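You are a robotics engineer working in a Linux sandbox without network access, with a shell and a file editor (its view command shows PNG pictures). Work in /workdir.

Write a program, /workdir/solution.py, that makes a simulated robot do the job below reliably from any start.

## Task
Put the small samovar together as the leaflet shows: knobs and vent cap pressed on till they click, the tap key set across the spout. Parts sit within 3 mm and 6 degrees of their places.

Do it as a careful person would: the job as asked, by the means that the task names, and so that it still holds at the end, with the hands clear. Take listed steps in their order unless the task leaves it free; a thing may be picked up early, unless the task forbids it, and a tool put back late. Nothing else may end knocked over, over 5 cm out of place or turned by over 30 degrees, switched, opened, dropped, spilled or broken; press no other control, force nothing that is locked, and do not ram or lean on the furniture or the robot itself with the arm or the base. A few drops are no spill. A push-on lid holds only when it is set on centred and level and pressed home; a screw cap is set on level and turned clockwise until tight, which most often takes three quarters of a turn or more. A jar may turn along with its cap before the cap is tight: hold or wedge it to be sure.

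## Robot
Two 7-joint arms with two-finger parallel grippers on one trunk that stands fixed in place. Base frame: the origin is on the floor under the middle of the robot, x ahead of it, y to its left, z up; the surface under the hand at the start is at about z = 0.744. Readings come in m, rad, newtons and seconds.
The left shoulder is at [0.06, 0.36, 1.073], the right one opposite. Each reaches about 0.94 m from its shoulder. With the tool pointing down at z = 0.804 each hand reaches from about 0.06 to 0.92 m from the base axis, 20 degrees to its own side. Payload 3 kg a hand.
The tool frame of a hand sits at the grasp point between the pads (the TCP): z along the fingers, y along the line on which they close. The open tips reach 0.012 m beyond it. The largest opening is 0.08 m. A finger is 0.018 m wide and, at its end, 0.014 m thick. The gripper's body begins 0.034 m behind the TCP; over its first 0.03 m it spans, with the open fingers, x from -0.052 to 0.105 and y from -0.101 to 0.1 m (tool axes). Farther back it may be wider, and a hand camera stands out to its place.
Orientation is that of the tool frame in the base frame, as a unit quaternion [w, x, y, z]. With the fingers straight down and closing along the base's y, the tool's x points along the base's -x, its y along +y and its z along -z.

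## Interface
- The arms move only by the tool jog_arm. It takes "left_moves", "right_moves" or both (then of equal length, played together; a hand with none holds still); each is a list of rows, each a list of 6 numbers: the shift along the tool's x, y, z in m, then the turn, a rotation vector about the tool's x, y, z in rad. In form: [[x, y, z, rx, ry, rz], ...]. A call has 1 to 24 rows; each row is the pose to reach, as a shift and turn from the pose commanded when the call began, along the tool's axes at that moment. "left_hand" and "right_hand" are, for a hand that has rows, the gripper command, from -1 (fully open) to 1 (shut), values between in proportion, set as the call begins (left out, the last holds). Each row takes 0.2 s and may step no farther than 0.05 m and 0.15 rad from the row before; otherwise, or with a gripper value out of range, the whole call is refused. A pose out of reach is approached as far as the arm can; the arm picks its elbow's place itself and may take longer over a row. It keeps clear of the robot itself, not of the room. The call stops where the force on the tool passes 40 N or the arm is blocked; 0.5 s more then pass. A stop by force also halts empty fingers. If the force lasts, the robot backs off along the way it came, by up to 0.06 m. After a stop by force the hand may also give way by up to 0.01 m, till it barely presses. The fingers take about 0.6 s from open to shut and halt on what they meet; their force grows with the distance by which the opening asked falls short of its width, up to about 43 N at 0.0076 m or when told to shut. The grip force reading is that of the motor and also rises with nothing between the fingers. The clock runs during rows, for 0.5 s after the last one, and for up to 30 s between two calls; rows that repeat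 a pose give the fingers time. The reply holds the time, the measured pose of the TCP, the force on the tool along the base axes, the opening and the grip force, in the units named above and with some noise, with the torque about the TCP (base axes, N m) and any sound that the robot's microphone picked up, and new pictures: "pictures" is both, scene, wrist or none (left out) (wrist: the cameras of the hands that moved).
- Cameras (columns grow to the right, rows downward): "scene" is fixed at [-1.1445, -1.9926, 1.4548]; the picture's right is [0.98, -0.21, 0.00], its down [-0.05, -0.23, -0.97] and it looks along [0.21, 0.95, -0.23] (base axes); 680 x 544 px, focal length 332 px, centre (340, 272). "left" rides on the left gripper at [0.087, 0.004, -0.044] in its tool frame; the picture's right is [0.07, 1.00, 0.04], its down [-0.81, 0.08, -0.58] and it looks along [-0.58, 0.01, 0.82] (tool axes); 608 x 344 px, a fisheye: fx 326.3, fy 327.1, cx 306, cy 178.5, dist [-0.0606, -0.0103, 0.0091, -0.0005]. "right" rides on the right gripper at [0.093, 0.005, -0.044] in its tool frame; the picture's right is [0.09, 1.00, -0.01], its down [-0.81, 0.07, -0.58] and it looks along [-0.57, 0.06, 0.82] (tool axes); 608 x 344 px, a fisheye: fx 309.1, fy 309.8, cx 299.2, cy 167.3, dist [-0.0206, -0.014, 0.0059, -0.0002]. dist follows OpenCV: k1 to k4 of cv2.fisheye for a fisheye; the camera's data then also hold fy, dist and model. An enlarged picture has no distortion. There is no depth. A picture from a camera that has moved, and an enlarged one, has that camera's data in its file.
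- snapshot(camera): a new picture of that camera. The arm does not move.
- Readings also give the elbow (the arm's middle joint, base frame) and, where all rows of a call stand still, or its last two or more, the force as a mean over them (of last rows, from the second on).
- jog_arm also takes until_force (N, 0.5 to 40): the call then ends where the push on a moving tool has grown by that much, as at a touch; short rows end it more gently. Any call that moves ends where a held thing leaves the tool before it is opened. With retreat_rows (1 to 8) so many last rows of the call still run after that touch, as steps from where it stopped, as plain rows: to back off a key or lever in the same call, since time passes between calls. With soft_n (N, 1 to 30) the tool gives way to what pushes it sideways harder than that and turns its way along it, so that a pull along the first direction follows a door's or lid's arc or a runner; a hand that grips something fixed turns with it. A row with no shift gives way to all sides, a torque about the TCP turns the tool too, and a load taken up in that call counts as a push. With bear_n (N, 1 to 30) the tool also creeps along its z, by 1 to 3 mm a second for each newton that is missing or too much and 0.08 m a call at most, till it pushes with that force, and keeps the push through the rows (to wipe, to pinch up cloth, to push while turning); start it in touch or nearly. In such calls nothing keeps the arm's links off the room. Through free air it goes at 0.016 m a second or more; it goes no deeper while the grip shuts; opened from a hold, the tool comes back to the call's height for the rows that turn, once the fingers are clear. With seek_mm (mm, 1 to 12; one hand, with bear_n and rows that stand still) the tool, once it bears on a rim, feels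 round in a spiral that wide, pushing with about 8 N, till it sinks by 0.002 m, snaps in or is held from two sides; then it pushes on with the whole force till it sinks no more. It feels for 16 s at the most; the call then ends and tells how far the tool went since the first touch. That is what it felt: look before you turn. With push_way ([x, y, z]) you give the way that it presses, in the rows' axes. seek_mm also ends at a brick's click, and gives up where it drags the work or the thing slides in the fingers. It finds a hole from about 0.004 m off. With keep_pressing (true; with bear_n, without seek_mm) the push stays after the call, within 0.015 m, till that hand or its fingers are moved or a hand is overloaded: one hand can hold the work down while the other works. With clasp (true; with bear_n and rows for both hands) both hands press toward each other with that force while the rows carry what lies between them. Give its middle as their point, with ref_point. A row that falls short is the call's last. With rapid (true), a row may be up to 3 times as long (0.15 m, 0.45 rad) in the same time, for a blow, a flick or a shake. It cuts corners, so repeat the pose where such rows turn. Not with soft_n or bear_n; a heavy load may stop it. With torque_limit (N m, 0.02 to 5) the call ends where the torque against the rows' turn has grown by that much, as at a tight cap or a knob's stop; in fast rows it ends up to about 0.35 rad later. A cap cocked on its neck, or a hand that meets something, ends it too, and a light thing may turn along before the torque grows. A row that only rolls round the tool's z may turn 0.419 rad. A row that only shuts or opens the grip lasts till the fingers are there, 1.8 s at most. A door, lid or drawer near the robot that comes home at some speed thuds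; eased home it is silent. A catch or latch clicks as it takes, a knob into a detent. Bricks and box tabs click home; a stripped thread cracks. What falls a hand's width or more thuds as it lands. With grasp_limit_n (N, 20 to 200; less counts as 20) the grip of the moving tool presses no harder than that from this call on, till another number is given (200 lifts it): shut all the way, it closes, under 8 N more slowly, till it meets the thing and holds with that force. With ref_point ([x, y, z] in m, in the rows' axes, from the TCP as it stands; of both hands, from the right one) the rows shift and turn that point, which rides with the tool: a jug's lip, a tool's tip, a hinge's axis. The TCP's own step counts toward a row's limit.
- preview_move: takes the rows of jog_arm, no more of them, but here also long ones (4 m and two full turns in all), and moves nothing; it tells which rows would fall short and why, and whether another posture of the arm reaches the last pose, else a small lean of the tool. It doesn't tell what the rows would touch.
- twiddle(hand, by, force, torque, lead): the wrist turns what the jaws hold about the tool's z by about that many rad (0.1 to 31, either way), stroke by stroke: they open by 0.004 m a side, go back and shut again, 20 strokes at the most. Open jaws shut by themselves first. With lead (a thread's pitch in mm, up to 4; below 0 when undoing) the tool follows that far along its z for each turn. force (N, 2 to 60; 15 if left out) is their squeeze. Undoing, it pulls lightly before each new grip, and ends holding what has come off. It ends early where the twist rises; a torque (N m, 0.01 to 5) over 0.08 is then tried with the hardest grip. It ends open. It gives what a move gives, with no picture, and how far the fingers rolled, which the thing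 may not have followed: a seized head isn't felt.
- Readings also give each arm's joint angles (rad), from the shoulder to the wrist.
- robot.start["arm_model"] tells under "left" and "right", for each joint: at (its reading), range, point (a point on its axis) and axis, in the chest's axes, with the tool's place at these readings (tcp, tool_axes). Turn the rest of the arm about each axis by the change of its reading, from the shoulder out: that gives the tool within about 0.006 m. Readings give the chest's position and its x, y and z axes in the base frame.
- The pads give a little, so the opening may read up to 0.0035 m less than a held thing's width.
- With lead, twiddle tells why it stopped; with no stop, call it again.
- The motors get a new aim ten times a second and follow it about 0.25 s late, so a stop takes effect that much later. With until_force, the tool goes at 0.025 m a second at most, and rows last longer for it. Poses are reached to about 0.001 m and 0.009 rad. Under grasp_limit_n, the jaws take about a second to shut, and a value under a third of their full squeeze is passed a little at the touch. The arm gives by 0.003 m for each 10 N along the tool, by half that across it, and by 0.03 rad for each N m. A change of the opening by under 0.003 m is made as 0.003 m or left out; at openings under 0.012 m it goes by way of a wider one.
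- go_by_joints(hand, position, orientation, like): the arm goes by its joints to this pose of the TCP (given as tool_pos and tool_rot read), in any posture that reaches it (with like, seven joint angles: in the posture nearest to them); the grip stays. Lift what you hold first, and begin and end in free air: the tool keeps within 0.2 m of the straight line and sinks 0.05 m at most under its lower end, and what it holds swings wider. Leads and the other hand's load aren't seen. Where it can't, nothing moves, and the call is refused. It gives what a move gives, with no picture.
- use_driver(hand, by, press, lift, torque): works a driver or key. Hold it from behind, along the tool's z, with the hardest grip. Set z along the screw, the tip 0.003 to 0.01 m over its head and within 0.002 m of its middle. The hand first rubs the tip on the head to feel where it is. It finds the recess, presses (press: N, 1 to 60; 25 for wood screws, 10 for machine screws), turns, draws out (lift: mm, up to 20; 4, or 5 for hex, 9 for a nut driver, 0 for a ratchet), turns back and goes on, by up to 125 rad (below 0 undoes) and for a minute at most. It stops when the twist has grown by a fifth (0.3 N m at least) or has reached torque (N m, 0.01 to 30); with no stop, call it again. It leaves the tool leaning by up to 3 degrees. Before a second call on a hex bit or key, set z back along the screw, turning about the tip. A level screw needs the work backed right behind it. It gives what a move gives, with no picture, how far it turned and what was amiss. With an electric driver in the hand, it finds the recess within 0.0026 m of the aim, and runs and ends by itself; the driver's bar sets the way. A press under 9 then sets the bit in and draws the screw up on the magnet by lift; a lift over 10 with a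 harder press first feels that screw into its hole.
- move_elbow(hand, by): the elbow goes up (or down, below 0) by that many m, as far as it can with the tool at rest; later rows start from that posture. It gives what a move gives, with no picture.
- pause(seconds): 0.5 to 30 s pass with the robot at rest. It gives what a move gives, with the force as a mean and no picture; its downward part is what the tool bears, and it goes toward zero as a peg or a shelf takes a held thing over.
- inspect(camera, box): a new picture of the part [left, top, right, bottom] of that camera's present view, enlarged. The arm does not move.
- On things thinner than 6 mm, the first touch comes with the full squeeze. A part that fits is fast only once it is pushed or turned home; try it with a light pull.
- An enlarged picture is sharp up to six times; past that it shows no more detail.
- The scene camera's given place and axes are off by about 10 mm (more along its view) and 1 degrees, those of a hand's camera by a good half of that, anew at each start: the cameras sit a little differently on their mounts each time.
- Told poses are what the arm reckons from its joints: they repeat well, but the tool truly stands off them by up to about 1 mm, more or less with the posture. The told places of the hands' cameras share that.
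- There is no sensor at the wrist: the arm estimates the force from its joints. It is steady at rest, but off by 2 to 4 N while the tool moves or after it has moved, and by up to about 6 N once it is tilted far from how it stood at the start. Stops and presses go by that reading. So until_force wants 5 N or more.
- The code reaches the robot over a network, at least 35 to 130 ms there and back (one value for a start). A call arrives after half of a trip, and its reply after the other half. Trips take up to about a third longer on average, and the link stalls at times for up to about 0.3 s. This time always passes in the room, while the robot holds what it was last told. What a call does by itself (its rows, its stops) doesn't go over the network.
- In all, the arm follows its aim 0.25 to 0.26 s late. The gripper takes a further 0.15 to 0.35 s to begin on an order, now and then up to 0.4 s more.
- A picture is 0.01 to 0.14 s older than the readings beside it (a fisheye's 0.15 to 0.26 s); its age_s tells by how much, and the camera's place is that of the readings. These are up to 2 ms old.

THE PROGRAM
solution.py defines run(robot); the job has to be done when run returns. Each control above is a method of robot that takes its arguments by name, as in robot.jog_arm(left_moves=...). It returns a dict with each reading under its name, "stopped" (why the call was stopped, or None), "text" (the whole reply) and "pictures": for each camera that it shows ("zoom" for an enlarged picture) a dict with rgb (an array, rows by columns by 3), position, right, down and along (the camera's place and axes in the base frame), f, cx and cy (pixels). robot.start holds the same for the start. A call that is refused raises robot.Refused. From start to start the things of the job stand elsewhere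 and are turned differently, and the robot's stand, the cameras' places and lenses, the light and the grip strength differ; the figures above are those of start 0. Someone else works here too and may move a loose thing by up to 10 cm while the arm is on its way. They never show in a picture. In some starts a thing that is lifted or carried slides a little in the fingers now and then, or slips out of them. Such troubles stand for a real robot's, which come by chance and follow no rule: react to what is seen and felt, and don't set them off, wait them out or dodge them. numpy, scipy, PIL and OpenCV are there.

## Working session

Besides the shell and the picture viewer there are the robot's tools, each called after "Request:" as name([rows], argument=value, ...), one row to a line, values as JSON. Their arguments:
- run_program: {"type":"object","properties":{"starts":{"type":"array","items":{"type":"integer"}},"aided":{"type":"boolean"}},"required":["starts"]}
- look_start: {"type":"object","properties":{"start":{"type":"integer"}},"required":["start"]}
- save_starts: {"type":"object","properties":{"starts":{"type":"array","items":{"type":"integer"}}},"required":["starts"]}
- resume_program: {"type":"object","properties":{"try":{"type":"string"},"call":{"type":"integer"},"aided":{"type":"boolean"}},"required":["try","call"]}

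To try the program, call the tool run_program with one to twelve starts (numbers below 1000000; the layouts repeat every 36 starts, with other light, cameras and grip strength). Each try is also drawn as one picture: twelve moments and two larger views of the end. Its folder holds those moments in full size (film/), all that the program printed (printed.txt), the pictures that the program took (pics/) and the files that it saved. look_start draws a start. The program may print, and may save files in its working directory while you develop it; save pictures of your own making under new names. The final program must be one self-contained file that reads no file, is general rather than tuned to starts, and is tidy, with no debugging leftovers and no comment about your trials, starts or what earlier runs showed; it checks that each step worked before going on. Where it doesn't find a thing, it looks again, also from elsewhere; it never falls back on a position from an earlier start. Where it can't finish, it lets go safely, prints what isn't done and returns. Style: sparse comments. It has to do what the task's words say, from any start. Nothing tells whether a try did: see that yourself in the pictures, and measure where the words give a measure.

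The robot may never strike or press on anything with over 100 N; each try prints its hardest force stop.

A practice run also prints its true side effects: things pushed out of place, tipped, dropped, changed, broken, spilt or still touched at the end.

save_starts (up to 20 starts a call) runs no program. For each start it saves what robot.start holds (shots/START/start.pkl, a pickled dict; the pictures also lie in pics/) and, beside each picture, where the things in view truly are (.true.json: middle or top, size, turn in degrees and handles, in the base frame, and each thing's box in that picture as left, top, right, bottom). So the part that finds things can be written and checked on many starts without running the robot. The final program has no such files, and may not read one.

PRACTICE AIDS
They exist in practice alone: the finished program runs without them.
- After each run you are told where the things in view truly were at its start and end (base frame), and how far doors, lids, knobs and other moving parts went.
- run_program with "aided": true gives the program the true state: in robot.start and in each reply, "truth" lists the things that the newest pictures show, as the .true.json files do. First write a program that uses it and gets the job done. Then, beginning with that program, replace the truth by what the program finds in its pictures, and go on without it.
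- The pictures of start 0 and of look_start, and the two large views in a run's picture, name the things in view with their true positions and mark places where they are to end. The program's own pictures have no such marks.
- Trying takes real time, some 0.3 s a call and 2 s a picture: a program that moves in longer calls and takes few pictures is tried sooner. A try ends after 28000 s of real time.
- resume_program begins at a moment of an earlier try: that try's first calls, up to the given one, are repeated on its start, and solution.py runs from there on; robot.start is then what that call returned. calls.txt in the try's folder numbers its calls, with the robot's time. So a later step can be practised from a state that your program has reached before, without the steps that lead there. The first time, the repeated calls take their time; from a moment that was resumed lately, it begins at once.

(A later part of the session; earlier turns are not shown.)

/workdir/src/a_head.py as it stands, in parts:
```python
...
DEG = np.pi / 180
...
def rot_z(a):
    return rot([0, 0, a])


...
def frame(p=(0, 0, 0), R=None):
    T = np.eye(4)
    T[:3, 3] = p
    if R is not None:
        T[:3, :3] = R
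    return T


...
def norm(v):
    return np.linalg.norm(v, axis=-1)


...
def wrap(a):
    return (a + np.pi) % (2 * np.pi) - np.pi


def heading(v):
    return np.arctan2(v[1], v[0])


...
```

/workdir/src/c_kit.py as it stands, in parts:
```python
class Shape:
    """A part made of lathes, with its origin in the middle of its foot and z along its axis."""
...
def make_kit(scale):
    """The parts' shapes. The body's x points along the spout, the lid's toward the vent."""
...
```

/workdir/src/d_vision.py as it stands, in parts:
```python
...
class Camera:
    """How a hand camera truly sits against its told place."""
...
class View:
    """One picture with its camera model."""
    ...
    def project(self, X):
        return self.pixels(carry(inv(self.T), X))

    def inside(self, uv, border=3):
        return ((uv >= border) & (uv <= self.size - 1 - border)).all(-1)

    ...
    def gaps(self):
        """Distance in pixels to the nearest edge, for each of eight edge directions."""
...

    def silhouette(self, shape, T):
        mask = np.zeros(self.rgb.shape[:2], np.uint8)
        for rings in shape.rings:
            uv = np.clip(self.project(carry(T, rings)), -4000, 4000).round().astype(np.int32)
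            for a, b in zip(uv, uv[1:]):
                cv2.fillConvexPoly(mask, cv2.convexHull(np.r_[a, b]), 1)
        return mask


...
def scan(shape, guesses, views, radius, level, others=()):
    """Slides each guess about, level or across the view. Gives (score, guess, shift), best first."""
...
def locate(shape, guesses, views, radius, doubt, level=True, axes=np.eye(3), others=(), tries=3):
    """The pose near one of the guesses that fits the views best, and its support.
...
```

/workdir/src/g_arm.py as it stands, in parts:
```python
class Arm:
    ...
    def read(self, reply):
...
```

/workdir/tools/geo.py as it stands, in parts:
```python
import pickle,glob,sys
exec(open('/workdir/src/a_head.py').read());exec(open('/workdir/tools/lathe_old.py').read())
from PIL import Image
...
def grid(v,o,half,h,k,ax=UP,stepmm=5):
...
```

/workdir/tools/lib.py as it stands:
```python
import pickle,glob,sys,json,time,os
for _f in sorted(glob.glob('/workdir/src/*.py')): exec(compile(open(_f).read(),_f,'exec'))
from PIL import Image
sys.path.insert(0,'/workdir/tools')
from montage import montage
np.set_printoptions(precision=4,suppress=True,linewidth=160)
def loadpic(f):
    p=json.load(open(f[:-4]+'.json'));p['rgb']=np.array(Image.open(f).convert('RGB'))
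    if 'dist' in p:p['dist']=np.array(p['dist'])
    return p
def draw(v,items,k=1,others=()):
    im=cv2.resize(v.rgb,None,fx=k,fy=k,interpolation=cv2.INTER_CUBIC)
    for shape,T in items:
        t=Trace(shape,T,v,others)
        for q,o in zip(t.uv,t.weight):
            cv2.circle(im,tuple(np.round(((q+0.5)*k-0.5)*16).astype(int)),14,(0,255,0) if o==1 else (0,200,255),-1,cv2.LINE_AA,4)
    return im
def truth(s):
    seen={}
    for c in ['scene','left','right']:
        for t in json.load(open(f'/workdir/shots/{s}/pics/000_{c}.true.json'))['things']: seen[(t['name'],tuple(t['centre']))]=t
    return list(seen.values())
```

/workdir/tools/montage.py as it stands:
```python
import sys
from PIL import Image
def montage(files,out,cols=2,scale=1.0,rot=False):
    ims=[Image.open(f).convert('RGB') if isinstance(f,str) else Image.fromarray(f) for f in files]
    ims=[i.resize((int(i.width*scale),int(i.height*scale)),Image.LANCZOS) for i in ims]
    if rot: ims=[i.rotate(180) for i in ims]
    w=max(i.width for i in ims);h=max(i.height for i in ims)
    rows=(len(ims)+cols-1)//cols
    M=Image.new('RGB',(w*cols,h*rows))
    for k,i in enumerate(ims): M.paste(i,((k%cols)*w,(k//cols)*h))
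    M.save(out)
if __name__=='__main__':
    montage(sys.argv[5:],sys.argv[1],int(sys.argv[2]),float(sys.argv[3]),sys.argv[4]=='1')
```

Request:
run_program(starts=[0,1,2,3,4,5,6,7,8,9,10,11], aided=true)

```text
start 0: the program ran to its end; ended at 47 s after 25 calls; force stops 0; side effects: none; picture: runs/008_start0/film.png
truly, at the start (base frame, m): trefoil tap key middle [0.796, -0.496, 0.771], turned -53.0 degrees; charcoal basket middle [0.571, -0.002, 0.774], turned -59.0 degrees; samovar lid ring middle [0.765, -0.013, 0.758], turned 3.0 degrees; chimney damper middle [0.543, -0.197, 0.756], turned 40.0 degrees; pierced crown middle [0.612, -0.411, 0.774], turned -124.0 degrees; black lid knob middle [0.547, -0.253, 0.752], turned -168.0 degrees; black lid knob middle [0.789, -0.421, 0.752], turned 161.0 degrees; copper vent cap middle [0.498, -0.344, 0.751], turned 36.0 degrees; samovar body middle [0.732, -0.232, 0.85], turned -115.0 degrees; small samovar leaflet middle [0.997, -0.013, 0.873], turned -96.0 degrees
truly, at the end (base frame, m): trefoil tap key middle [0.796, -0.496, 0.771], turned -53.0 degrees; charcoal basket middle [0.571, -0.002, 0.774], turned -59.0 degrees; samovar lid ring middle [0.765, -0.013, 0.758], turned 3.0 degrees; chimney damper middle [0.543, -0.197, 0.756], turned 40.0 degrees; pierced crown middle [0.612, -0.411, 0.774], turned -124.0 degrees; black lid knob middle [0.547, -0.253, 0.752], turned -168.0 degrees; black lid knob middle [0.789, -0.421, 0.752], turned 161.0 degrees; copper vent cap middle [0.498, -0.344, 0.751], turned 36.0 degrees
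left None room 0.45 dq 0.01 [0.6 0. ]
right None room 0.44 dq 0.01 [0.6 2. ]
left None room 0.40 dq 0.01 [0.2 0. ]
left None room 0.52 dq 0.01 [0.7 4.5]
left None room 0.88 dq 0.01 [0.4 3.5]
left None room 0.45 dq 0.01 [0.4 4.9]
[-0.499 -0.714 -0.113  2.592 -0.082  1.258 -0.562]
right None room 0.40 dq 0.01 [0.4 0. ]
right None room 0.52 dq 0.00 [0.7 4. ]
right None room 0.88 dq 0.01 [0.6 4. ]
right None room 0.45 dq 0.00 [0.6 4.5]
[-0.581 -0.705 -0.049  2.588 -0.031  1.26  -0.607]

start 1: the program ran to its end; ended at 42 s after 24 calls; force stops 0; side effects: none; picture: runs/008_start1/film.png
truly, at the start (base frame, m): trefoil tap key middle [0.633, -0.156, 0.777], turned 146.0 degrees; charcoal basket middle [0.481, 0.071, 0.781], turned -19.0 degrees; samovar lid ring middle [0.636, 0.422, 0.764], turned -124.0 degrees; chimney damper middle [0.493, 0.327, 0.762], turned 98.0 degrees; pierced crown middle [0.755, -0.313, 0.781], turned -123.0 degrees; black lid knob middle [0.747, -0.124, 0.759], turned -164.0 degrees; black lid knob middle [0.514, -0.173, 0.759], turned 102.0 degrees; copper vent cap middle [0.716, 0.262, 0.757], turned 27.0 degrees; samovar body middle [0.72, 0.04, 0.861], turned -55.0 degrees
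truly, at the end (base frame, m): trefoil tap key middle [0.633, -0.156, 0.777], turned 146.0 degrees; charcoal basket middle [0.481, 0.071, 0.781], turned -19.0 degrees; samovar lid ring middle [0.636, 0.422, 0.764], turned -124.0 degrees; chimney damper middle [0.493, 0.327, 0.762], turned 98.0 degrees; pierced crown middle [0.755, -0.313, 0.781], turned -123.0 degrees; black lid knob middle [0.747, -0.124, 0.759], turned -164.0 degrees; black lid knob middle [0.514, -0.173, 0.759], turned 102.0 degrees; copper vent cap middle [0.716, 0.262, 0.757], turned 27.0 degrees
left None room 0.45 dq 0.01 [0.9 3.5]
right None room 0.45 dq 0.00 [0.4 2. ]
left None room 0.40 dq 0.01 [0.3 2.8]
left None room 0.52 dq 0.00 [1.  5.2]
left None room 0.88 dq 0.01 [0.7 5.3]
left None room 0.45 dq 0.00 [0.3 6. ]
[-0.586 -0.712 -0.044  2.594 -0.03   1.257 -0.614]
right None room 0.40 dq 0.01 [1.4 2. ]
right None room 0.53 dq 0.01 [1.  2.9]
right None room 0.88 dq 0.02 [0.5 4. ]
right None room 0.45 dq 0.03 [0.8 2.8]
[-0.703 -0.709  0.054  2.59   0.038  1.262 -0.674]

start 2: the program ran to its end; ended at 48 s after 25 calls; force stops 0; side effects: none; picture: runs/008_start2/film.png
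truly, at the start (base frame, m): trefoil tap key middle [0.714, -0.233, 0.774], turned -89.0 degrees; charcoal basket middle [0.423, 0.017, 0.777], turned -121.0 degrees; samovar lid ring middle [0.654, 0.219, 0.761], turned -60.0 degrees; chimney damper middle [0.462, 0.205, 0.759], turned -7.0 degrees; pierced crown middle [0.874, -0.276, 0.777], turned -52.0 degrees; black lid knob middle [0.608, -0.259, 0.756], turned 122.0 degrees; black lid knob middle [0.393, -0.122, 0.756], turned -116.0 degrees; copper vent cap middle [0.677, 0.332, 0.755], turned -132.0 degrees; samovar body middle [0.696, -0.074, 0.852], turned -38.0 degrees
truly, at the end (base frame, m): trefoil tap key middle [0.714, -0.233, 0.774], turned -89.0 degrees; charcoal basket middle [0.423, 0.017, 0.777], turned -121.0 degrees; samovar lid ring middle [0.654, 0.219, 0.761], turned -60.0 degrees; chimney damper middle [0.462, 0.205, 0.759], turned -7.0 degrees; pierced crown middle [0.874, -0.276, 0.777], turned -52.0 degrees; black lid knob middle [0.608, -0.259, 0.756], turned 122.0 degrees; black lid knob middle [0.393, -0.122, 0.756], turned -116.0 degrees; copper vent cap middle [0.677, 0.332, 0.755], turned -132.0 degrees
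left None room 0.45 dq 0.01 [0.2 2. ]
right None room 0.44 dq 0.00 [0.3 2.8]
left None room 0.40 dq 0.01 [0.7 2. ]
left None room 0.52 dq 0.01 [0.9 2.1]
left None room 0.88 dq 0.00 [0.4 4. ]
left None room 0.45 dq 0.01 [0.1 4.9]
[-0.501 -0.712 -0.113  2.59  -0.08   1.262 -0.565]
right None room 0.40 dq 0.00 [0.5 3.5]
right None room 0.53 dq 0.01 [0.7 2.1]
right None room 0.88 dq 0.01 [0.6 4.5]
right None room 0.45 dq 0.01 [0.4 2.8]
[-0.649 -0.709  0.009  2.592  0.007  1.258 -0.648]

start 3: the program ran to its end; ended at 44 s after 24 calls; force stops 0; side effects: none; picture: runs/008_start3/film.png
truly, at the start (base frame, m): trefoil tap key middle [0.653, -0.3, 0.773], turned 12.0 degrees; charcoal basket middle [0.462, -0.051, 0.777], turned -36.0 degrees; samovar lid ring middle [0.694, 0.275, 0.759], turned 162.0 degrees; chimney damper middle [0.883, -0.102, 0.757], turned 6.0 degrees; pierced crown middle [0.609, 0.199, 0.777], turned 89.0 degrees; black lid knob middle [0.703, -0.322, 0.753], turned 104.0 degrees; black lid knob middle [0.596, 0.319, 0.753], turned 40.0 degrees; copper vent cap middle [0.495, 0.3, 0.752], turned 137.0 degrees; samovar body middle [0.656, -0.127, 0.859], turned -49.0 degrees
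truly, at the end (base frame, m): trefoil tap key middle [0.653, -0.3, 0.773], turned 12.0 degrees; charcoal basket middle [0.462, -0.051, 0.777], turned -36.0 degrees; samovar lid ring middle [0.694, 0.275, 0.759], turned 162.0 degrees; chimney damper middle [0.883, -0.102, 0.757], turned 6.0 degrees; pierced crown middle [0.609, 0.199, 0.777], turned 89.0 degrees; black lid knob middle [0.703, -0.322, 0.753], turned 104.0 degrees; black lid knob middle [0.596, 0.319, 0.753], turned 40.0 degrees; copper vent cap middle [0.495, 0.3, 0.752], turned 137.0 degrees
left None room 0.43 dq 0.00 [0.6 2.8]
right None room 0.44 dq 0.02 [0.6 2.8]
left None room 0.40 dq 0.00 [0.2 2.8]
left None room 0.52 dq 0.01 [0.4 2.9]
left None room 0.88 dq 0.02 [0.2 4.5]
left None room 0.44 dq 0.00 [0.7 4.9]
[-0.646 -0.705  0.007  2.59   0.003  1.262 -0.641]
right None room 0.40 dq 0.00 [0.5 2. ]
right None room 0.52 dq 0.00 [0.4 1.3]
right None room 0.88 dq 0.01 [0.4 4. ]
right None room 0.45 dq 0.02 [0.8 4.5]
[-0.553 -0.71  -0.07   2.594 -0.044  1.257 -0.593]

start 4: the program ran to its end; ended at 45 s after 25 calls; force stops 0; side effects: none; picture: runs/008_start4/film.png
truly, at the start (base frame, m): trefoil tap key middle [0.875, -0.176, 0.765], turned 165.0 degrees; charcoal basket middle [0.467, 0.202, 0.768], turned 118.0 degrees; samovar lid ring middle [0.52, 0.371, 0.752], turned -12.0 degrees; chimney damper middle [0.702, -0.259, 0.75], turned -38.0 degrees; pierced crown middle [0.556, -0.141, 0.768], turned -170.0 degrees; black lid knob middle [0.612, 0.451, 0.746], turned 47.0 degrees; black lid knob middle [0.436, 0.155, 0.746], turned -109.0 degrees; copper vent cap middle [0.428, -0.183, 0.745], turned 34.0 degrees; samovar body middle [0.627, 0.122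, 0.846], turned -38.0 degrees
truly, at the end (base frame, m): trefoil tap key middle [0.875, -0.176, 0.765], turned 165.0 degrees; charcoal basket middle [0.467, 0.202, 0.768], turned 118.0 degrees; samovar lid ring middle [0.52, 0.371, 0.752], turned -12.0 degrees; chimney damper middle [0.702, -0.259, 0.75], turned -38.0 degrees; pierced crown middle [0.556, -0.141, 0.768], turned -170.0 degrees; black lid knob middle [0.612, 0.451, 0.746], turned 47.0 degrees; black lid knob middle [0.436, 0.155, 0.746], turned -109.0 degrees; copper vent cap middle [0.428, -0.183, 0.745], turned 34.0 degrees
left None room 0.44 dq 0.00 [0.4 2. ]
right None room 0.46 dq 0.01 [0.6 2.8]
left None room 0.40 dq 0.00 [0.6 2.8]
left None room 0.53 dq 0.01 [0.7 5.2]
left None room 0.88 dq 0.01 [0.6 0. ]
left None room 0.45 dq 0.00 [0.7 4.5]
[-0.646 -0.705  0.007  2.59   0.007  1.258 -0.641]
right None room 0.40 dq 0.01 [0.8 2.8]
right None room 0.52 dq 0.01 [1.1 5.2]
right None room 0.88 dq 0.01 [0.5 2.8]
right None room 0.45 dq 0.00 [0.8 2. ]
[-0.6   -0.707 -0.03   2.59  -0.019  1.26  -0.618]

start 5: the program ran to its end; ended at 44 s after 24 calls; force stops 0; side effects: none; picture: runs/008_start5/film.png
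truly, at the start (base frame, m): trefoil tap key middle [0.707, -0.187, 0.777], turned 34.0 degrees; charcoal basket middle [0.621, -0.192, 0.781], turned 3.0 degrees; samovar lid ring middle [0.583, 0.205, 0.764], turned -65.0 degrees; chimney damper middle [0.716, 0.303, 0.762], turned -103.0 degrees; pierced crown middle [0.541, 0.063, 0.781], turned -101.0 degrees; black lid knob middle [0.568, -0.311, 0.758], turned -24.0 degrees; black lid knob middle [0.674, -0.095, 0.758], turned 29.0 degrees; copper vent cap middle [0.764, 0.214, 0.757], turned -124.0 degrees; samovar body middle [0.707, 0.023, 0.862], turned -49.0 degrees
truly, at the end (base frame, m): trefoil tap key middle [0.707, -0.187, 0.777], turned 34.0 degrees; charcoal basket middle [0.621, -0.192, 0.781], turned 3.0 degrees; samovar lid ring middle [0.583, 0.205, 0.764], turned -65.0 degrees; chimney damper middle [0.716, 0.303, 0.762], turned -103.0 degrees; pierced crown middle [0.541, 0.063, 0.781], turned -101.0 degrees; black lid knob middle [0.568, -0.311, 0.758], turned -24.0 degrees; black lid knob middle [0.674, -0.095, 0.758], turned 29.0 degrees; copper vent cap middle [0.764, 0.214, 0.757], turned -124.0 degrees
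left None room 0.45 dq 0.00 [0.5 0. ]
right None room 0.45 dq 0.01 [0.4 0. ]
left None room 0.40 dq 0.00 [0.7 0. ]
left None room 0.53 dq 0.01 [0.8 2.1]
left None room 0.88 dq 0.01 [0.5 4. ]
left None room 0.45 dq 0.00 [0.4 2. ]
[-0.648 -0.707  0.007  2.592  0.007  1.258 -0.642]
right None room 0.40 dq 0.01 [0.3 0. ]
right None room 0.52 dq 0.00 [0.3 2.1]
right None room 0.88 dq 0.01 [0.7 3.5]
right None room 0.45 dq 0.01 [0.4 4.9]
[-0.609 -0.71  -0.024  2.594 -0.016  1.253 -0.621]

start 6: the program ran to its end; ended at 43 s after 24 calls; force stops 0; side effects: none; picture: runs/008_start6/film.png
truly, at the start (base frame, m): trefoil tap key middle [0.852, -0.205, 0.757], turned 148.0 degrees; charcoal basket middle [0.63, -0.357, 0.761], turned 179.0 degrees; samovar lid ring middle [0.714, 0.077, 0.745], turned -9.0 degrees; chimney damper middle [0.448, -0.145, 0.743], turned 48.0 degrees; pierced crown middle [0.578, 0.007, 0.761], turned -33.0 degrees; black lid knob middle [0.528, -0.062, 0.739], turned -133.0 degrees; black lid knob middle [0.532, 0.087, 0.739], turned -60.0 degrees; samovar body middle [0.682, -0.212, 0.838], turned -99.0 degrees
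truly, at the end (base frame, m): trefoil tap key middle [0.852, -0.205, 0.757], turned 148.0 degrees; charcoal basket middle [0.63, -0.357, 0.761], turned 179.0 degrees; samovar lid ring middle [0.714, 0.077, 0.745], turned -9.0 degrees; chimney damper middle [0.448, -0.145, 0.743], turned 48.0 degrees; pierced crown middle [0.578, 0.007, 0.761], turned -33.0 degrees; black lid knob middle [0.528, -0.062, 0.739], turned -133.0 degrees; black lid knob middle [0.532, 0.087, 0.739], turned -60.0 degrees; copper vent cap middle [0.82, -0.276, 0.738], turned 18.0 degrees
left None room 0.45 dq 0.01 [0.4 2. ]
right None room 0.45 dq 0.01 [0.6 4.5]
left None room 0.40 dq 0.00 [0.7 0. ]
left None room 0.53 dq 0.01 [1.1 4. ]
left None room 0.88 dq 0.02 [0.8 5.3]
left None room 0.45 dq 0.00 [0.9 4. ]
[-6.420e-01 -7.030e-01  3.000e-03  2.588e+00  2.000e-03  1.258e+00
 -6.390e-01]
right None room 0.40 dq 0.00 [0.5 3.5]
right None room 0.53 dq 0.01 [0.5 6.5]
right None room 0.88 dq 0.01 [0.6 3.5]
right None room 0.45 dq 0.00 [0.4 4.9]
[-6.410e-01 -7.090e-01  2.000e-03  2.594e+00  3.000e-03  1.257e+00
 -6.440e-01]

start 7: the program ran to its end; ended at 45 s after 25 calls; force stops 0; side effects: none; picture: runs/008_start7/film.png
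truly, at the start (base frame, m): trefoil tap key middle [0.675, -0.32, 0.772], turned -30.0 degrees; charcoal basket middle [0.429, 0.322, 0.776], turned 154.0 degrees; samovar lid ring middle [0.707, 0.307, 0.759], turned 73.0 degrees; chimney damper middle [0.682, 0.467, 0.757], turned -56.0 degrees; pierced crown middle [0.813, -0.129, 0.776], turned -43.0 degrees; black lid knob middle [0.602, -0.219, 0.753], turned -177.0 degrees; black lid knob middle [0.666, -0.13, 0.753], turned -145.0 degrees; copper vent cap middle [0.516, 0.111, 0.752], turned 24.0 degrees; samovar body middle [0.727, 0.105, 0.855], turned -104.0 degrees
truly, at the end (base frame, m): trefoil tap key middle [0.675, -0.32, 0.772], turned -30.0 degrees; charcoal basket middle [0.429, 0.322, 0.776], turned 154.0 degrees; samovar lid ring middle [0.707, 0.307, 0.759], turned 73.0 degrees; chimney damper middle [0.682, 0.467, 0.757], turned -56.0 degrees; pierced crown middle [0.813, -0.129, 0.776], turned -43.0 degrees; black lid knob middle [0.602, -0.219, 0.753], turned -177.0 degrees; black lid knob middle [0.666, -0.13, 0.753], turned -145.0 degrees; copper vent cap middle [0.516, 0.111, 0.752], turned 24.0 degrees
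left None room 0.45 dq 0.00 [0.5 2. ]
right None room 0.42 dq 0.01 [0.2 2.8]
left None room 0.40 dq 0.01 [0.3 2. ]
left None room 0.52 dq 0.00 [0.6 3.8]
left None room 0.88 dq 0.01 [0.2 4.9]
left None room 0.45 dq 0.02 [0.4 4.9]
[-0.548 -0.709 -0.073  2.588 -0.052  1.26  -0.59 ]
right None room 0.40 dq 0.01 [0.5 2. ]
right None room 0.53 dq 0.01 [0.3 3.1]
right None room 0.88 dq 0.01 [0.6 2.8]
right None room 0.45 dq 0.00 [0.4 2. ]
[-0.62  -0.709 -0.016  2.592 -0.009  1.258 -0.628]

start 8: the program ran to its end; ended at 42 s after 24 calls; force stops 0; side effects: none; picture: runs/008_start8/film.png
truly, at the start (base frame, m): trefoil tap key middle [0.787, -0.193, 0.772], turned 51.0 degrees; charcoal basket middle [0.516, -0.044, 0.775], turned -102.0 degrees; samovar lid ring middle [0.696, 0.253, 0.758], turned -153.0 degrees; chimney damper middle [0.531, 0.173, 0.756], turned 134.0 degrees; pierced crown middle [0.882, -0.239, 0.775], turned -165.0 degrees; black lid knob middle [0.745, 0.376, 0.753], turned -123.0 degrees; black lid knob middle [0.609, -0.193, 0.753], turned 98.0 degrees; copper vent cap middle [0.551, -0.217, 0.751], turned -20.0 degrees; samovar body middle [0.664, 0.041, 0.856], turned -136.0 degrees
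truly, at the end (base frame, m): trefoil tap key middle [0.787, -0.193, 0.772], turned 51.0 degrees; charcoal basket middle [0.516, -0.044, 0.775], turned -102.0 degrees; samovar lid ring middle [0.696, 0.253, 0.758], turned -153.0 degrees; chimney damper middle [0.531, 0.173, 0.756], turned 134.0 degrees; pierced crown middle [0.882, -0.239, 0.775], turned -165.0 degrees; black lid knob middle [0.745, 0.376, 0.753], turned -123.0 degrees; black lid knob middle [0.609, -0.193, 0.753], turned 98.0 degrees; copper vent cap middle [0.551, -0.217, 0.751], turned -20.0 degrees
left None room 0.43 dq 0.01 [0.5 4. ]
right None room 0.45 dq 0.00 [0.4 0. ]
left None room 0.40 dq 0.00 [0.6 4.5]
left None room 0.52 dq 0.00 [0.9 0.6]
left None room 0.88 dq 0.00 [0.6 2.4]
left None room 0.45 dq 0.01 [0.8 4.5]
[-0.52  -0.712 -0.099  2.594 -0.066  1.257 -0.572]
right None room 0.40 dq 0.00 [0.2 2. ]
right None room 0.53 dq 0.01 [0.6 4.7]
right None room 0.88 dq 0.02 [0.7 4. ]
right None room 0.45 dq 0.01 [0.5 4.9]
[-0.665 -0.707  0.021  2.592  0.019  1.255 -0.653]

start 9: the program ran to its end; ended at 45 s after 24 calls; force stops 0; side effects: none; picture: runs/008_start9/film.png
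truly, at the start (base frame, m): trefoil tap key middle [0.469, -0.236, 0.762], turned -170.0 degrees; charcoal basket middle [0.524, 0.016, 0.765], turned 146.0 degrees; samovar lid ring middle [0.665, 0.257, 0.75], turned 56.0 degrees; chimney damper middle [0.6, 0.14, 0.748], turned 150.0 degrees; pierced crown middle [0.823, -0.38, 0.765], turned 87.0 degrees; black lid knob middle [0.765, -0.187, 0.744], turned -172.0 degrees; black lid knob middle [0.551, 0.317, 0.744], turned 44.0 degrees; copper vent cap middle [0.492, -0.071, 0.743], turned -104.0 degrees; samovar body middle [0.752, -0.005, 0.838], turned -106.0 degrees
truly, at the end (base frame, m): trefoil tap key middle [0.469, -0.236, 0.762], turned -170.0 degrees; charcoal basket middle [0.524, 0.016, 0.765], turned 146.0 degrees; samovar lid ring middle [0.665, 0.257, 0.75], turned 56.0 degrees; chimney damper middle [0.6, 0.14, 0.748], turned 150.0 degrees; pierced crown middle [0.823, -0.38, 0.765], turned 87.0 degrees; black lid knob middle [0.765, -0.187, 0.744], turned -172.0 degrees; black lid knob middle [0.551, 0.317, 0.744], turned 44.0 degrees; copper vent cap middle [0.492, -0.071, 0.743], turned -104.0 degrees
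left None room 0.43 dq 0.01 [0.2 2.8]
right None room 0.45 dq 0.01 [0.4 2.8]
left None room 0.40 dq 0.00 [0.6 2.8]
left None room 0.53 dq 0.01 [0.8 2.4]
left None room 0.88 dq 0.01 [0.6 2. ]
left None room 0.45 dq 0.00 [0.6 5.7]
[-6.280e-01 -7.050e-01 -9.000e-03  2.588e+00 -2.000e-03  1.258e+00
 -6.370e-01]
right None room 0.40 dq 0.00 [0.8 2. ]
right None room 0.53 dq 0.01 [0.9 2.9]
right None room 0.88 dq 0.01 [0.3 5.7]
right None room 0.45 dq 0.01 [0.4 6. ]
[-6.300e-01 -7.050e-01 -9.000e-03  2.590e+00 -2.000e-03  1.258e+00
 -6.390e-01]

start 10: the program ran to its end; ended at 46 s after 25 calls; force stops 0; side effects: none; picture: runs/008_start10/film.png
truly, at the start (base frame, m): trefoil tap key middle [0.676, -0.258, 0.763], turned 20.0 degrees; charcoal basket middle [0.639, 0.096, 0.766], turned -91.0 degrees; samovar lid ring middle [0.712, 0.259, 0.751], turned -144.0 degrees; chimney damper middle [0.504, -0.081, 0.749], turned -78.0 degrees; pierced crown middle [0.802, -0.337, 0.766], turned -90.0 degrees; black lid knob middle [0.591, 0.053, 0.746], turned 113.0 degrees; black lid knob middle [0.755, 0.076, 0.746], turned -172.0 degrees; copper vent cap middle [0.473, -0.004, 0.744], turned 148.0 degrees; samovar body middle [0.645, -0.09, 0.839], turned -139.0 degrees
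truly, at the end (base frame, m): trefoil tap key middle [0.676, -0.258, 0.763], turned 20.0 degrees; charcoal basket middle [0.639, 0.096, 0.766], turned -91.0 degrees; samovar lid ring middle [0.712, 0.259, 0.751], turned -144.0 degrees; chimney damper middle [0.504, -0.081, 0.749], turned -78.0 degrees; pierced crown middle [0.802, -0.337, 0.766], turned -90.0 degrees; black lid knob middle [0.591, 0.053, 0.746], turned 113.0 degrees; black lid knob middle [0.755, 0.076, 0.746], turned -172.0 degrees; copper vent cap middle [0.473, -0.004, 0.744], turned 148.0 degrees
left None room 0.44 dq 0.01 [0.6 0. ]
right None room 0.44 dq 0.01 [0.5 2.8]
left None room 0.40 dq 0.01 [0.3 2. ]
left None room 0.52 dq 0.01 [0.7 6. ]
left None room 0.88 dq 0.01 [1.2 3.5]
left None room 0.45 dq 0.01 [0.3 4.9]
[-0.504 -0.712 -0.112  2.59  -0.073  1.26  -0.565]
right None room 0.40 dq 0.00 [0.5 2.8]
right None room 0.53 dq 0.01 [0.4 4.2]
right None room 0.88 dq 0.01 [0.6 4.7]
right None room 0.45 dq 0.00 [0.7 6. ]
[-0.627 -0.709 -0.007  2.59  -0.009  1.26  -0.632]

start 11: the program ran to its end; ended at 46 s after 25 calls; force stops 0; side effects: none; picture: runs/008_start11/film.png
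truly, at the start (base frame, m): trefoil tap key middle [0.756, -0.27, 0.773], turned 98.0 degrees; charcoal basket middle [0.832, -0.342, 0.777], turned -174.0 degrees; samovar lid ring middle [0.625, 0.275, 0.76], turned 86.0 degrees; chimney damper middle [0.673, -0.308, 0.758], turned -151.0 degrees; pierced crown middle [0.478, 0.156, 0.777], turned -8.0 degrees; black lid knob middle [0.674, 0.11, 0.755], turned 43.0 degrees; black lid knob middle [0.474, 0.078, 0.755], turned 119.0 degrees; copper vent cap middle [0.551, -0.058, 0.753], turned -29.0 degrees; samovar body middle [0.657, -0.058, 0.855], turned -134.0 degrees
truly, at the end (base frame, m): trefoil tap key middle [0.756, -0.27, 0.773], turned 98.0 degrees; charcoal basket middle [0.832, -0.342, 0.777], turned -174.0 degrees; samovar lid ring middle [0.625, 0.275, 0.76], turned 86.0 degrees; chimney damper middle [0.673, -0.308, 0.758], turned -151.0 degrees; pierced crown middle [0.478, 0.156, 0.777], turned -8.0 degrees; black lid knob middle [0.674, 0.11, 0.755], turned 43.0 degrees; black lid knob middle [0.474, 0.078, 0.755], turned 119.0 degrees; copper vent cap middle [0.551, -0.058, 0.753], turned -29.0 degrees
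left None room 0.42 dq 0.01 [0.5 2.8]
right None room 0.46 dq 0.01 [0.2 2. ]
left None room 0.40 dq 0.00 [0.5 3.5]
left None room 0.52 dq 0.01 [1.3 6.9]
left None room 0.88 dq 0.01 [0.9 5.3]
left None room 0.44 dq 0.00 [0.7 4.5]
[-6.390e-01 -7.100e-01 -2.000e-03  2.594e+00  0.000e+00  1.257e+00
 -6.420e-01]
right None room 0.40 dq 0.01 [0.6 2. ]
right None room 0.52 dq 0.00 [1.1 2.1]
right None room 0.88 dq 0.01 [0.6 0. ]
right None room 0.45 dq 0.00 [0.8 2.8]
[-0.595 -0.71  -0.035  2.594 -0.021  1.257 -0.614]
```

```bash
cd /workdir && ls runs/008_start3/pics | head -40 && python tools/montage.py view/m1.png 3 0.85 1 $(ls runs/008_start3/pics/*.png | grep -v 000_) $(ls runs/008_start6/pics/*.png | grep -v 000_)
```

```text
000_left.json
000_left.png
000_right.json
000_right.png
000_scene.json
000_scene.png
006_left.json
006_left.png
010_left.json
010_left.png
014_left.json
014_left.png
020_right.json
020_right.png
024_right.json
024_right.png
028_right.json
028_right.png
```

View /workdir/view/m1.png

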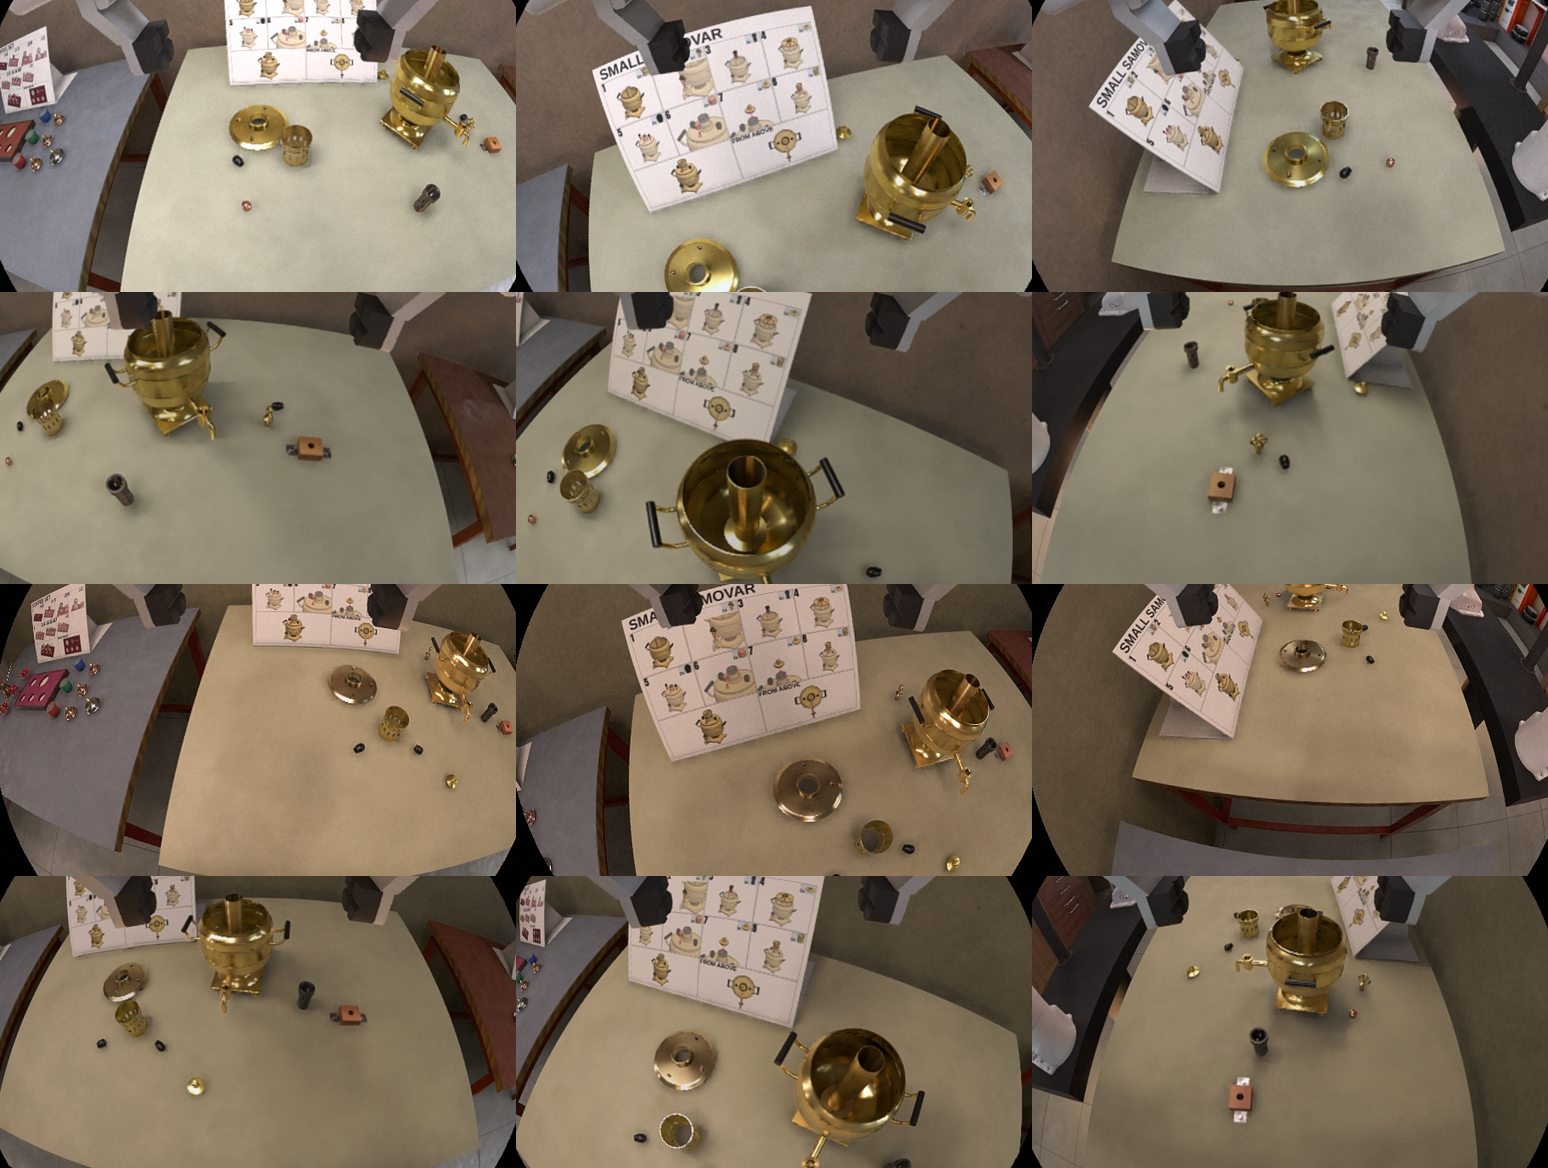

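```bash
cd /workdir && python - <<'E'
s=open('src/d_vision.py').read()
s=s.replace('''    def silhouette(self, shape, T):''','''    def bare(self, table):
        """Where the picture shows the bare table top."""
        gap = self.gaps().min(0)
        labels, _ = ndimage.label(gap > 3.5)
        uv = self.project(grid((0.38, 0.85), (-0.5, 0.5), 0.01, table))
        votes = np.bincount(self.sample(labels, uv, 0).ravel(), minlength=2)
        core = labels == 1 + votes[1:].argmax()
        return ndimage.distance_transform_edt(~core) <= 2.3

    def sample(self, image, uv, outside):
        seen = self.inside(uv, 0)
        uv = np.where(seen[..., None], uv, 0).round().astype(int)
        return np.where(seen, image[uv[..., 1], uv[..., 0]], outside)

    def silhouette(self, shape, T):''')
open('src/d_vision.py','w').write(s)
s=open('src/a_head.py').read()
s+='''def grid(xs, ys, step, z):
    x, y = np.meshgrid(np.arange(*xs, step), np.arange(*ys, step), indexing="ij")
    return np.stack([x, y, np.full_like(x, z)], -1)


'''
open('src/a_head.py','w').write(s)
E
cd tools && cat >> lib.py <<'E'
def survey(s,run='008',cams=None):
    cams=cams or dict(left=Camera(),right=Camera())
    return [View(loadpic(f),cams[f[:-4].split('_')[-1]]) for f in sorted(glob.glob(f'/workdir/runs/{run}_start{s}/pics/*t.png')) if '/000_' not in f]
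def body_truth(s):
    b=[t for t in truth(s) if t['name']=='samovar body'][0];sc=b['size'][2]/0.2181;h=(b['yaw']-90)*DEG
    return np.array(b['centre'][:2])-0.037*sc*np.array([np.cos(h),np.sin(h)]),h,sc,b['foot_top_z'][0]
E
cat > t9.py <<'E'
from lib import *
ims=[]
kit=make_kit(1.0);body=kit['body'];trunk=Shape(body.lathes[:1],1.0)
for s in range(12):
    V=survey(s);t0=time.time()
    found=[]
    for p in grid((0.48,0.95),(-0.48,0.5),0.12,0.74).reshape(-1,3):
        sc,T,sh=scan(trunk,[frame(p)],V,0.09,True)[0];found.append((sc,p+sh))
    found.sort(key=lambda f:-f[0])
    other=[f[0] for f in found if norm(f[1]-found[0][1])>0.05][0]
    T,sup=locate(body,[frame(found[0][1],rot_z(y)) for y in np.arange(0,360,8)*DEG],V,0.02,(20,20,15,0.01,0.01,10))
    xy,h,sc,tz=body_truth(s)
    print(s,'%.2f %.2f'%(found[0][0],other),(found[0][1][:2]-xy)*1000,(T[:3,3]-np.r_[xy,tz])*1000,'yaw %.1f sup %.2f scale %.3f t %.1f'%(wrap(heading(T[:3,0])-h)/DEG,sup,sc,time.time()-t0))
    if s in(0,3,6,10):
        for v in V[::2] if s%2 else V[1::2]:
            im=v.rgb.copy();m=v.bare(0.74);im[m]=im[m]*0.5+np.array([0,60,120]);ims.append(im)
montage(ims,'../view/m1.png',3,0.85,True)
E
python t9.py
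```

```text
0 0.32 0.20 [ -8.0999 -10.0935] [-6.585  -8.0358 -7.7513] yaw -2.8 sup 0.49 scale 0.977 t 4.9
1 0.26 0.16 [7.1824 5.1576] [ 5.9843  8.1059 -5.8917] yaw 178.6 sup 0.39 scale 1.027 t 4.8
2 0.33 0.20 [-6.3461 -9.8459] [-5.1207 -0.5702 -9.9837] yaw 7.6 sup 0.40 scale 0.954 t 4.4
3 0.38 0.25 [-10.5569   1.9055] [-4.9636 -8.9291  0.3872] yaw -4.3 sup 0.46 scale 1.055 t 4.7
4 0.40 0.20 [-1.9071  2.9871] [-0.8574 -1.6423  2.8821] yaw -0.6 sup 0.51 scale 0.995 t 4.6
5 0.31 0.20 [ 3.0737 -0.6298] [ 0.0907 -2.8703 -3.8693] yaw 1.4 sup 0.53 scale 1.036 t 4.9
6 0.37 0.22 [-6.8088  9.9131] [-1.2295  6.2688  2.5399] yaw 2.8 sup 0.61 scale 0.986 t 4.8
7 0.32 0.21 [1.1958 3.8092] [-5.7828  2.5631  2.6813] yaw 0.1 sup 0.46 scale 1.013 t 4.3
8 0.32 0.20 [1.264  5.3582] [4.9316 4.7684 1.3691] yaw 1.1 sup 0.50 scale 1.041 t 5.1
9 0.22 0.20 [-69.3249  45.8583] [-85.9381  36.4594   3.856 ] yaw -156.1 sup 0.23 scale 0.931 t 5.0
10 0.28 0.22 [-6.6381 -4.0091] [ 1.4646 -0.4298 -2.0505] yaw -3.1 sup 0.38 scale 0.931 t 4.7
11 0.40 0.18 [-1.054   5.3024] [ 3.7821  1.9094 -4.3409] yaw 0.7 sup 0.63 scale 1.000 t 5.0
```

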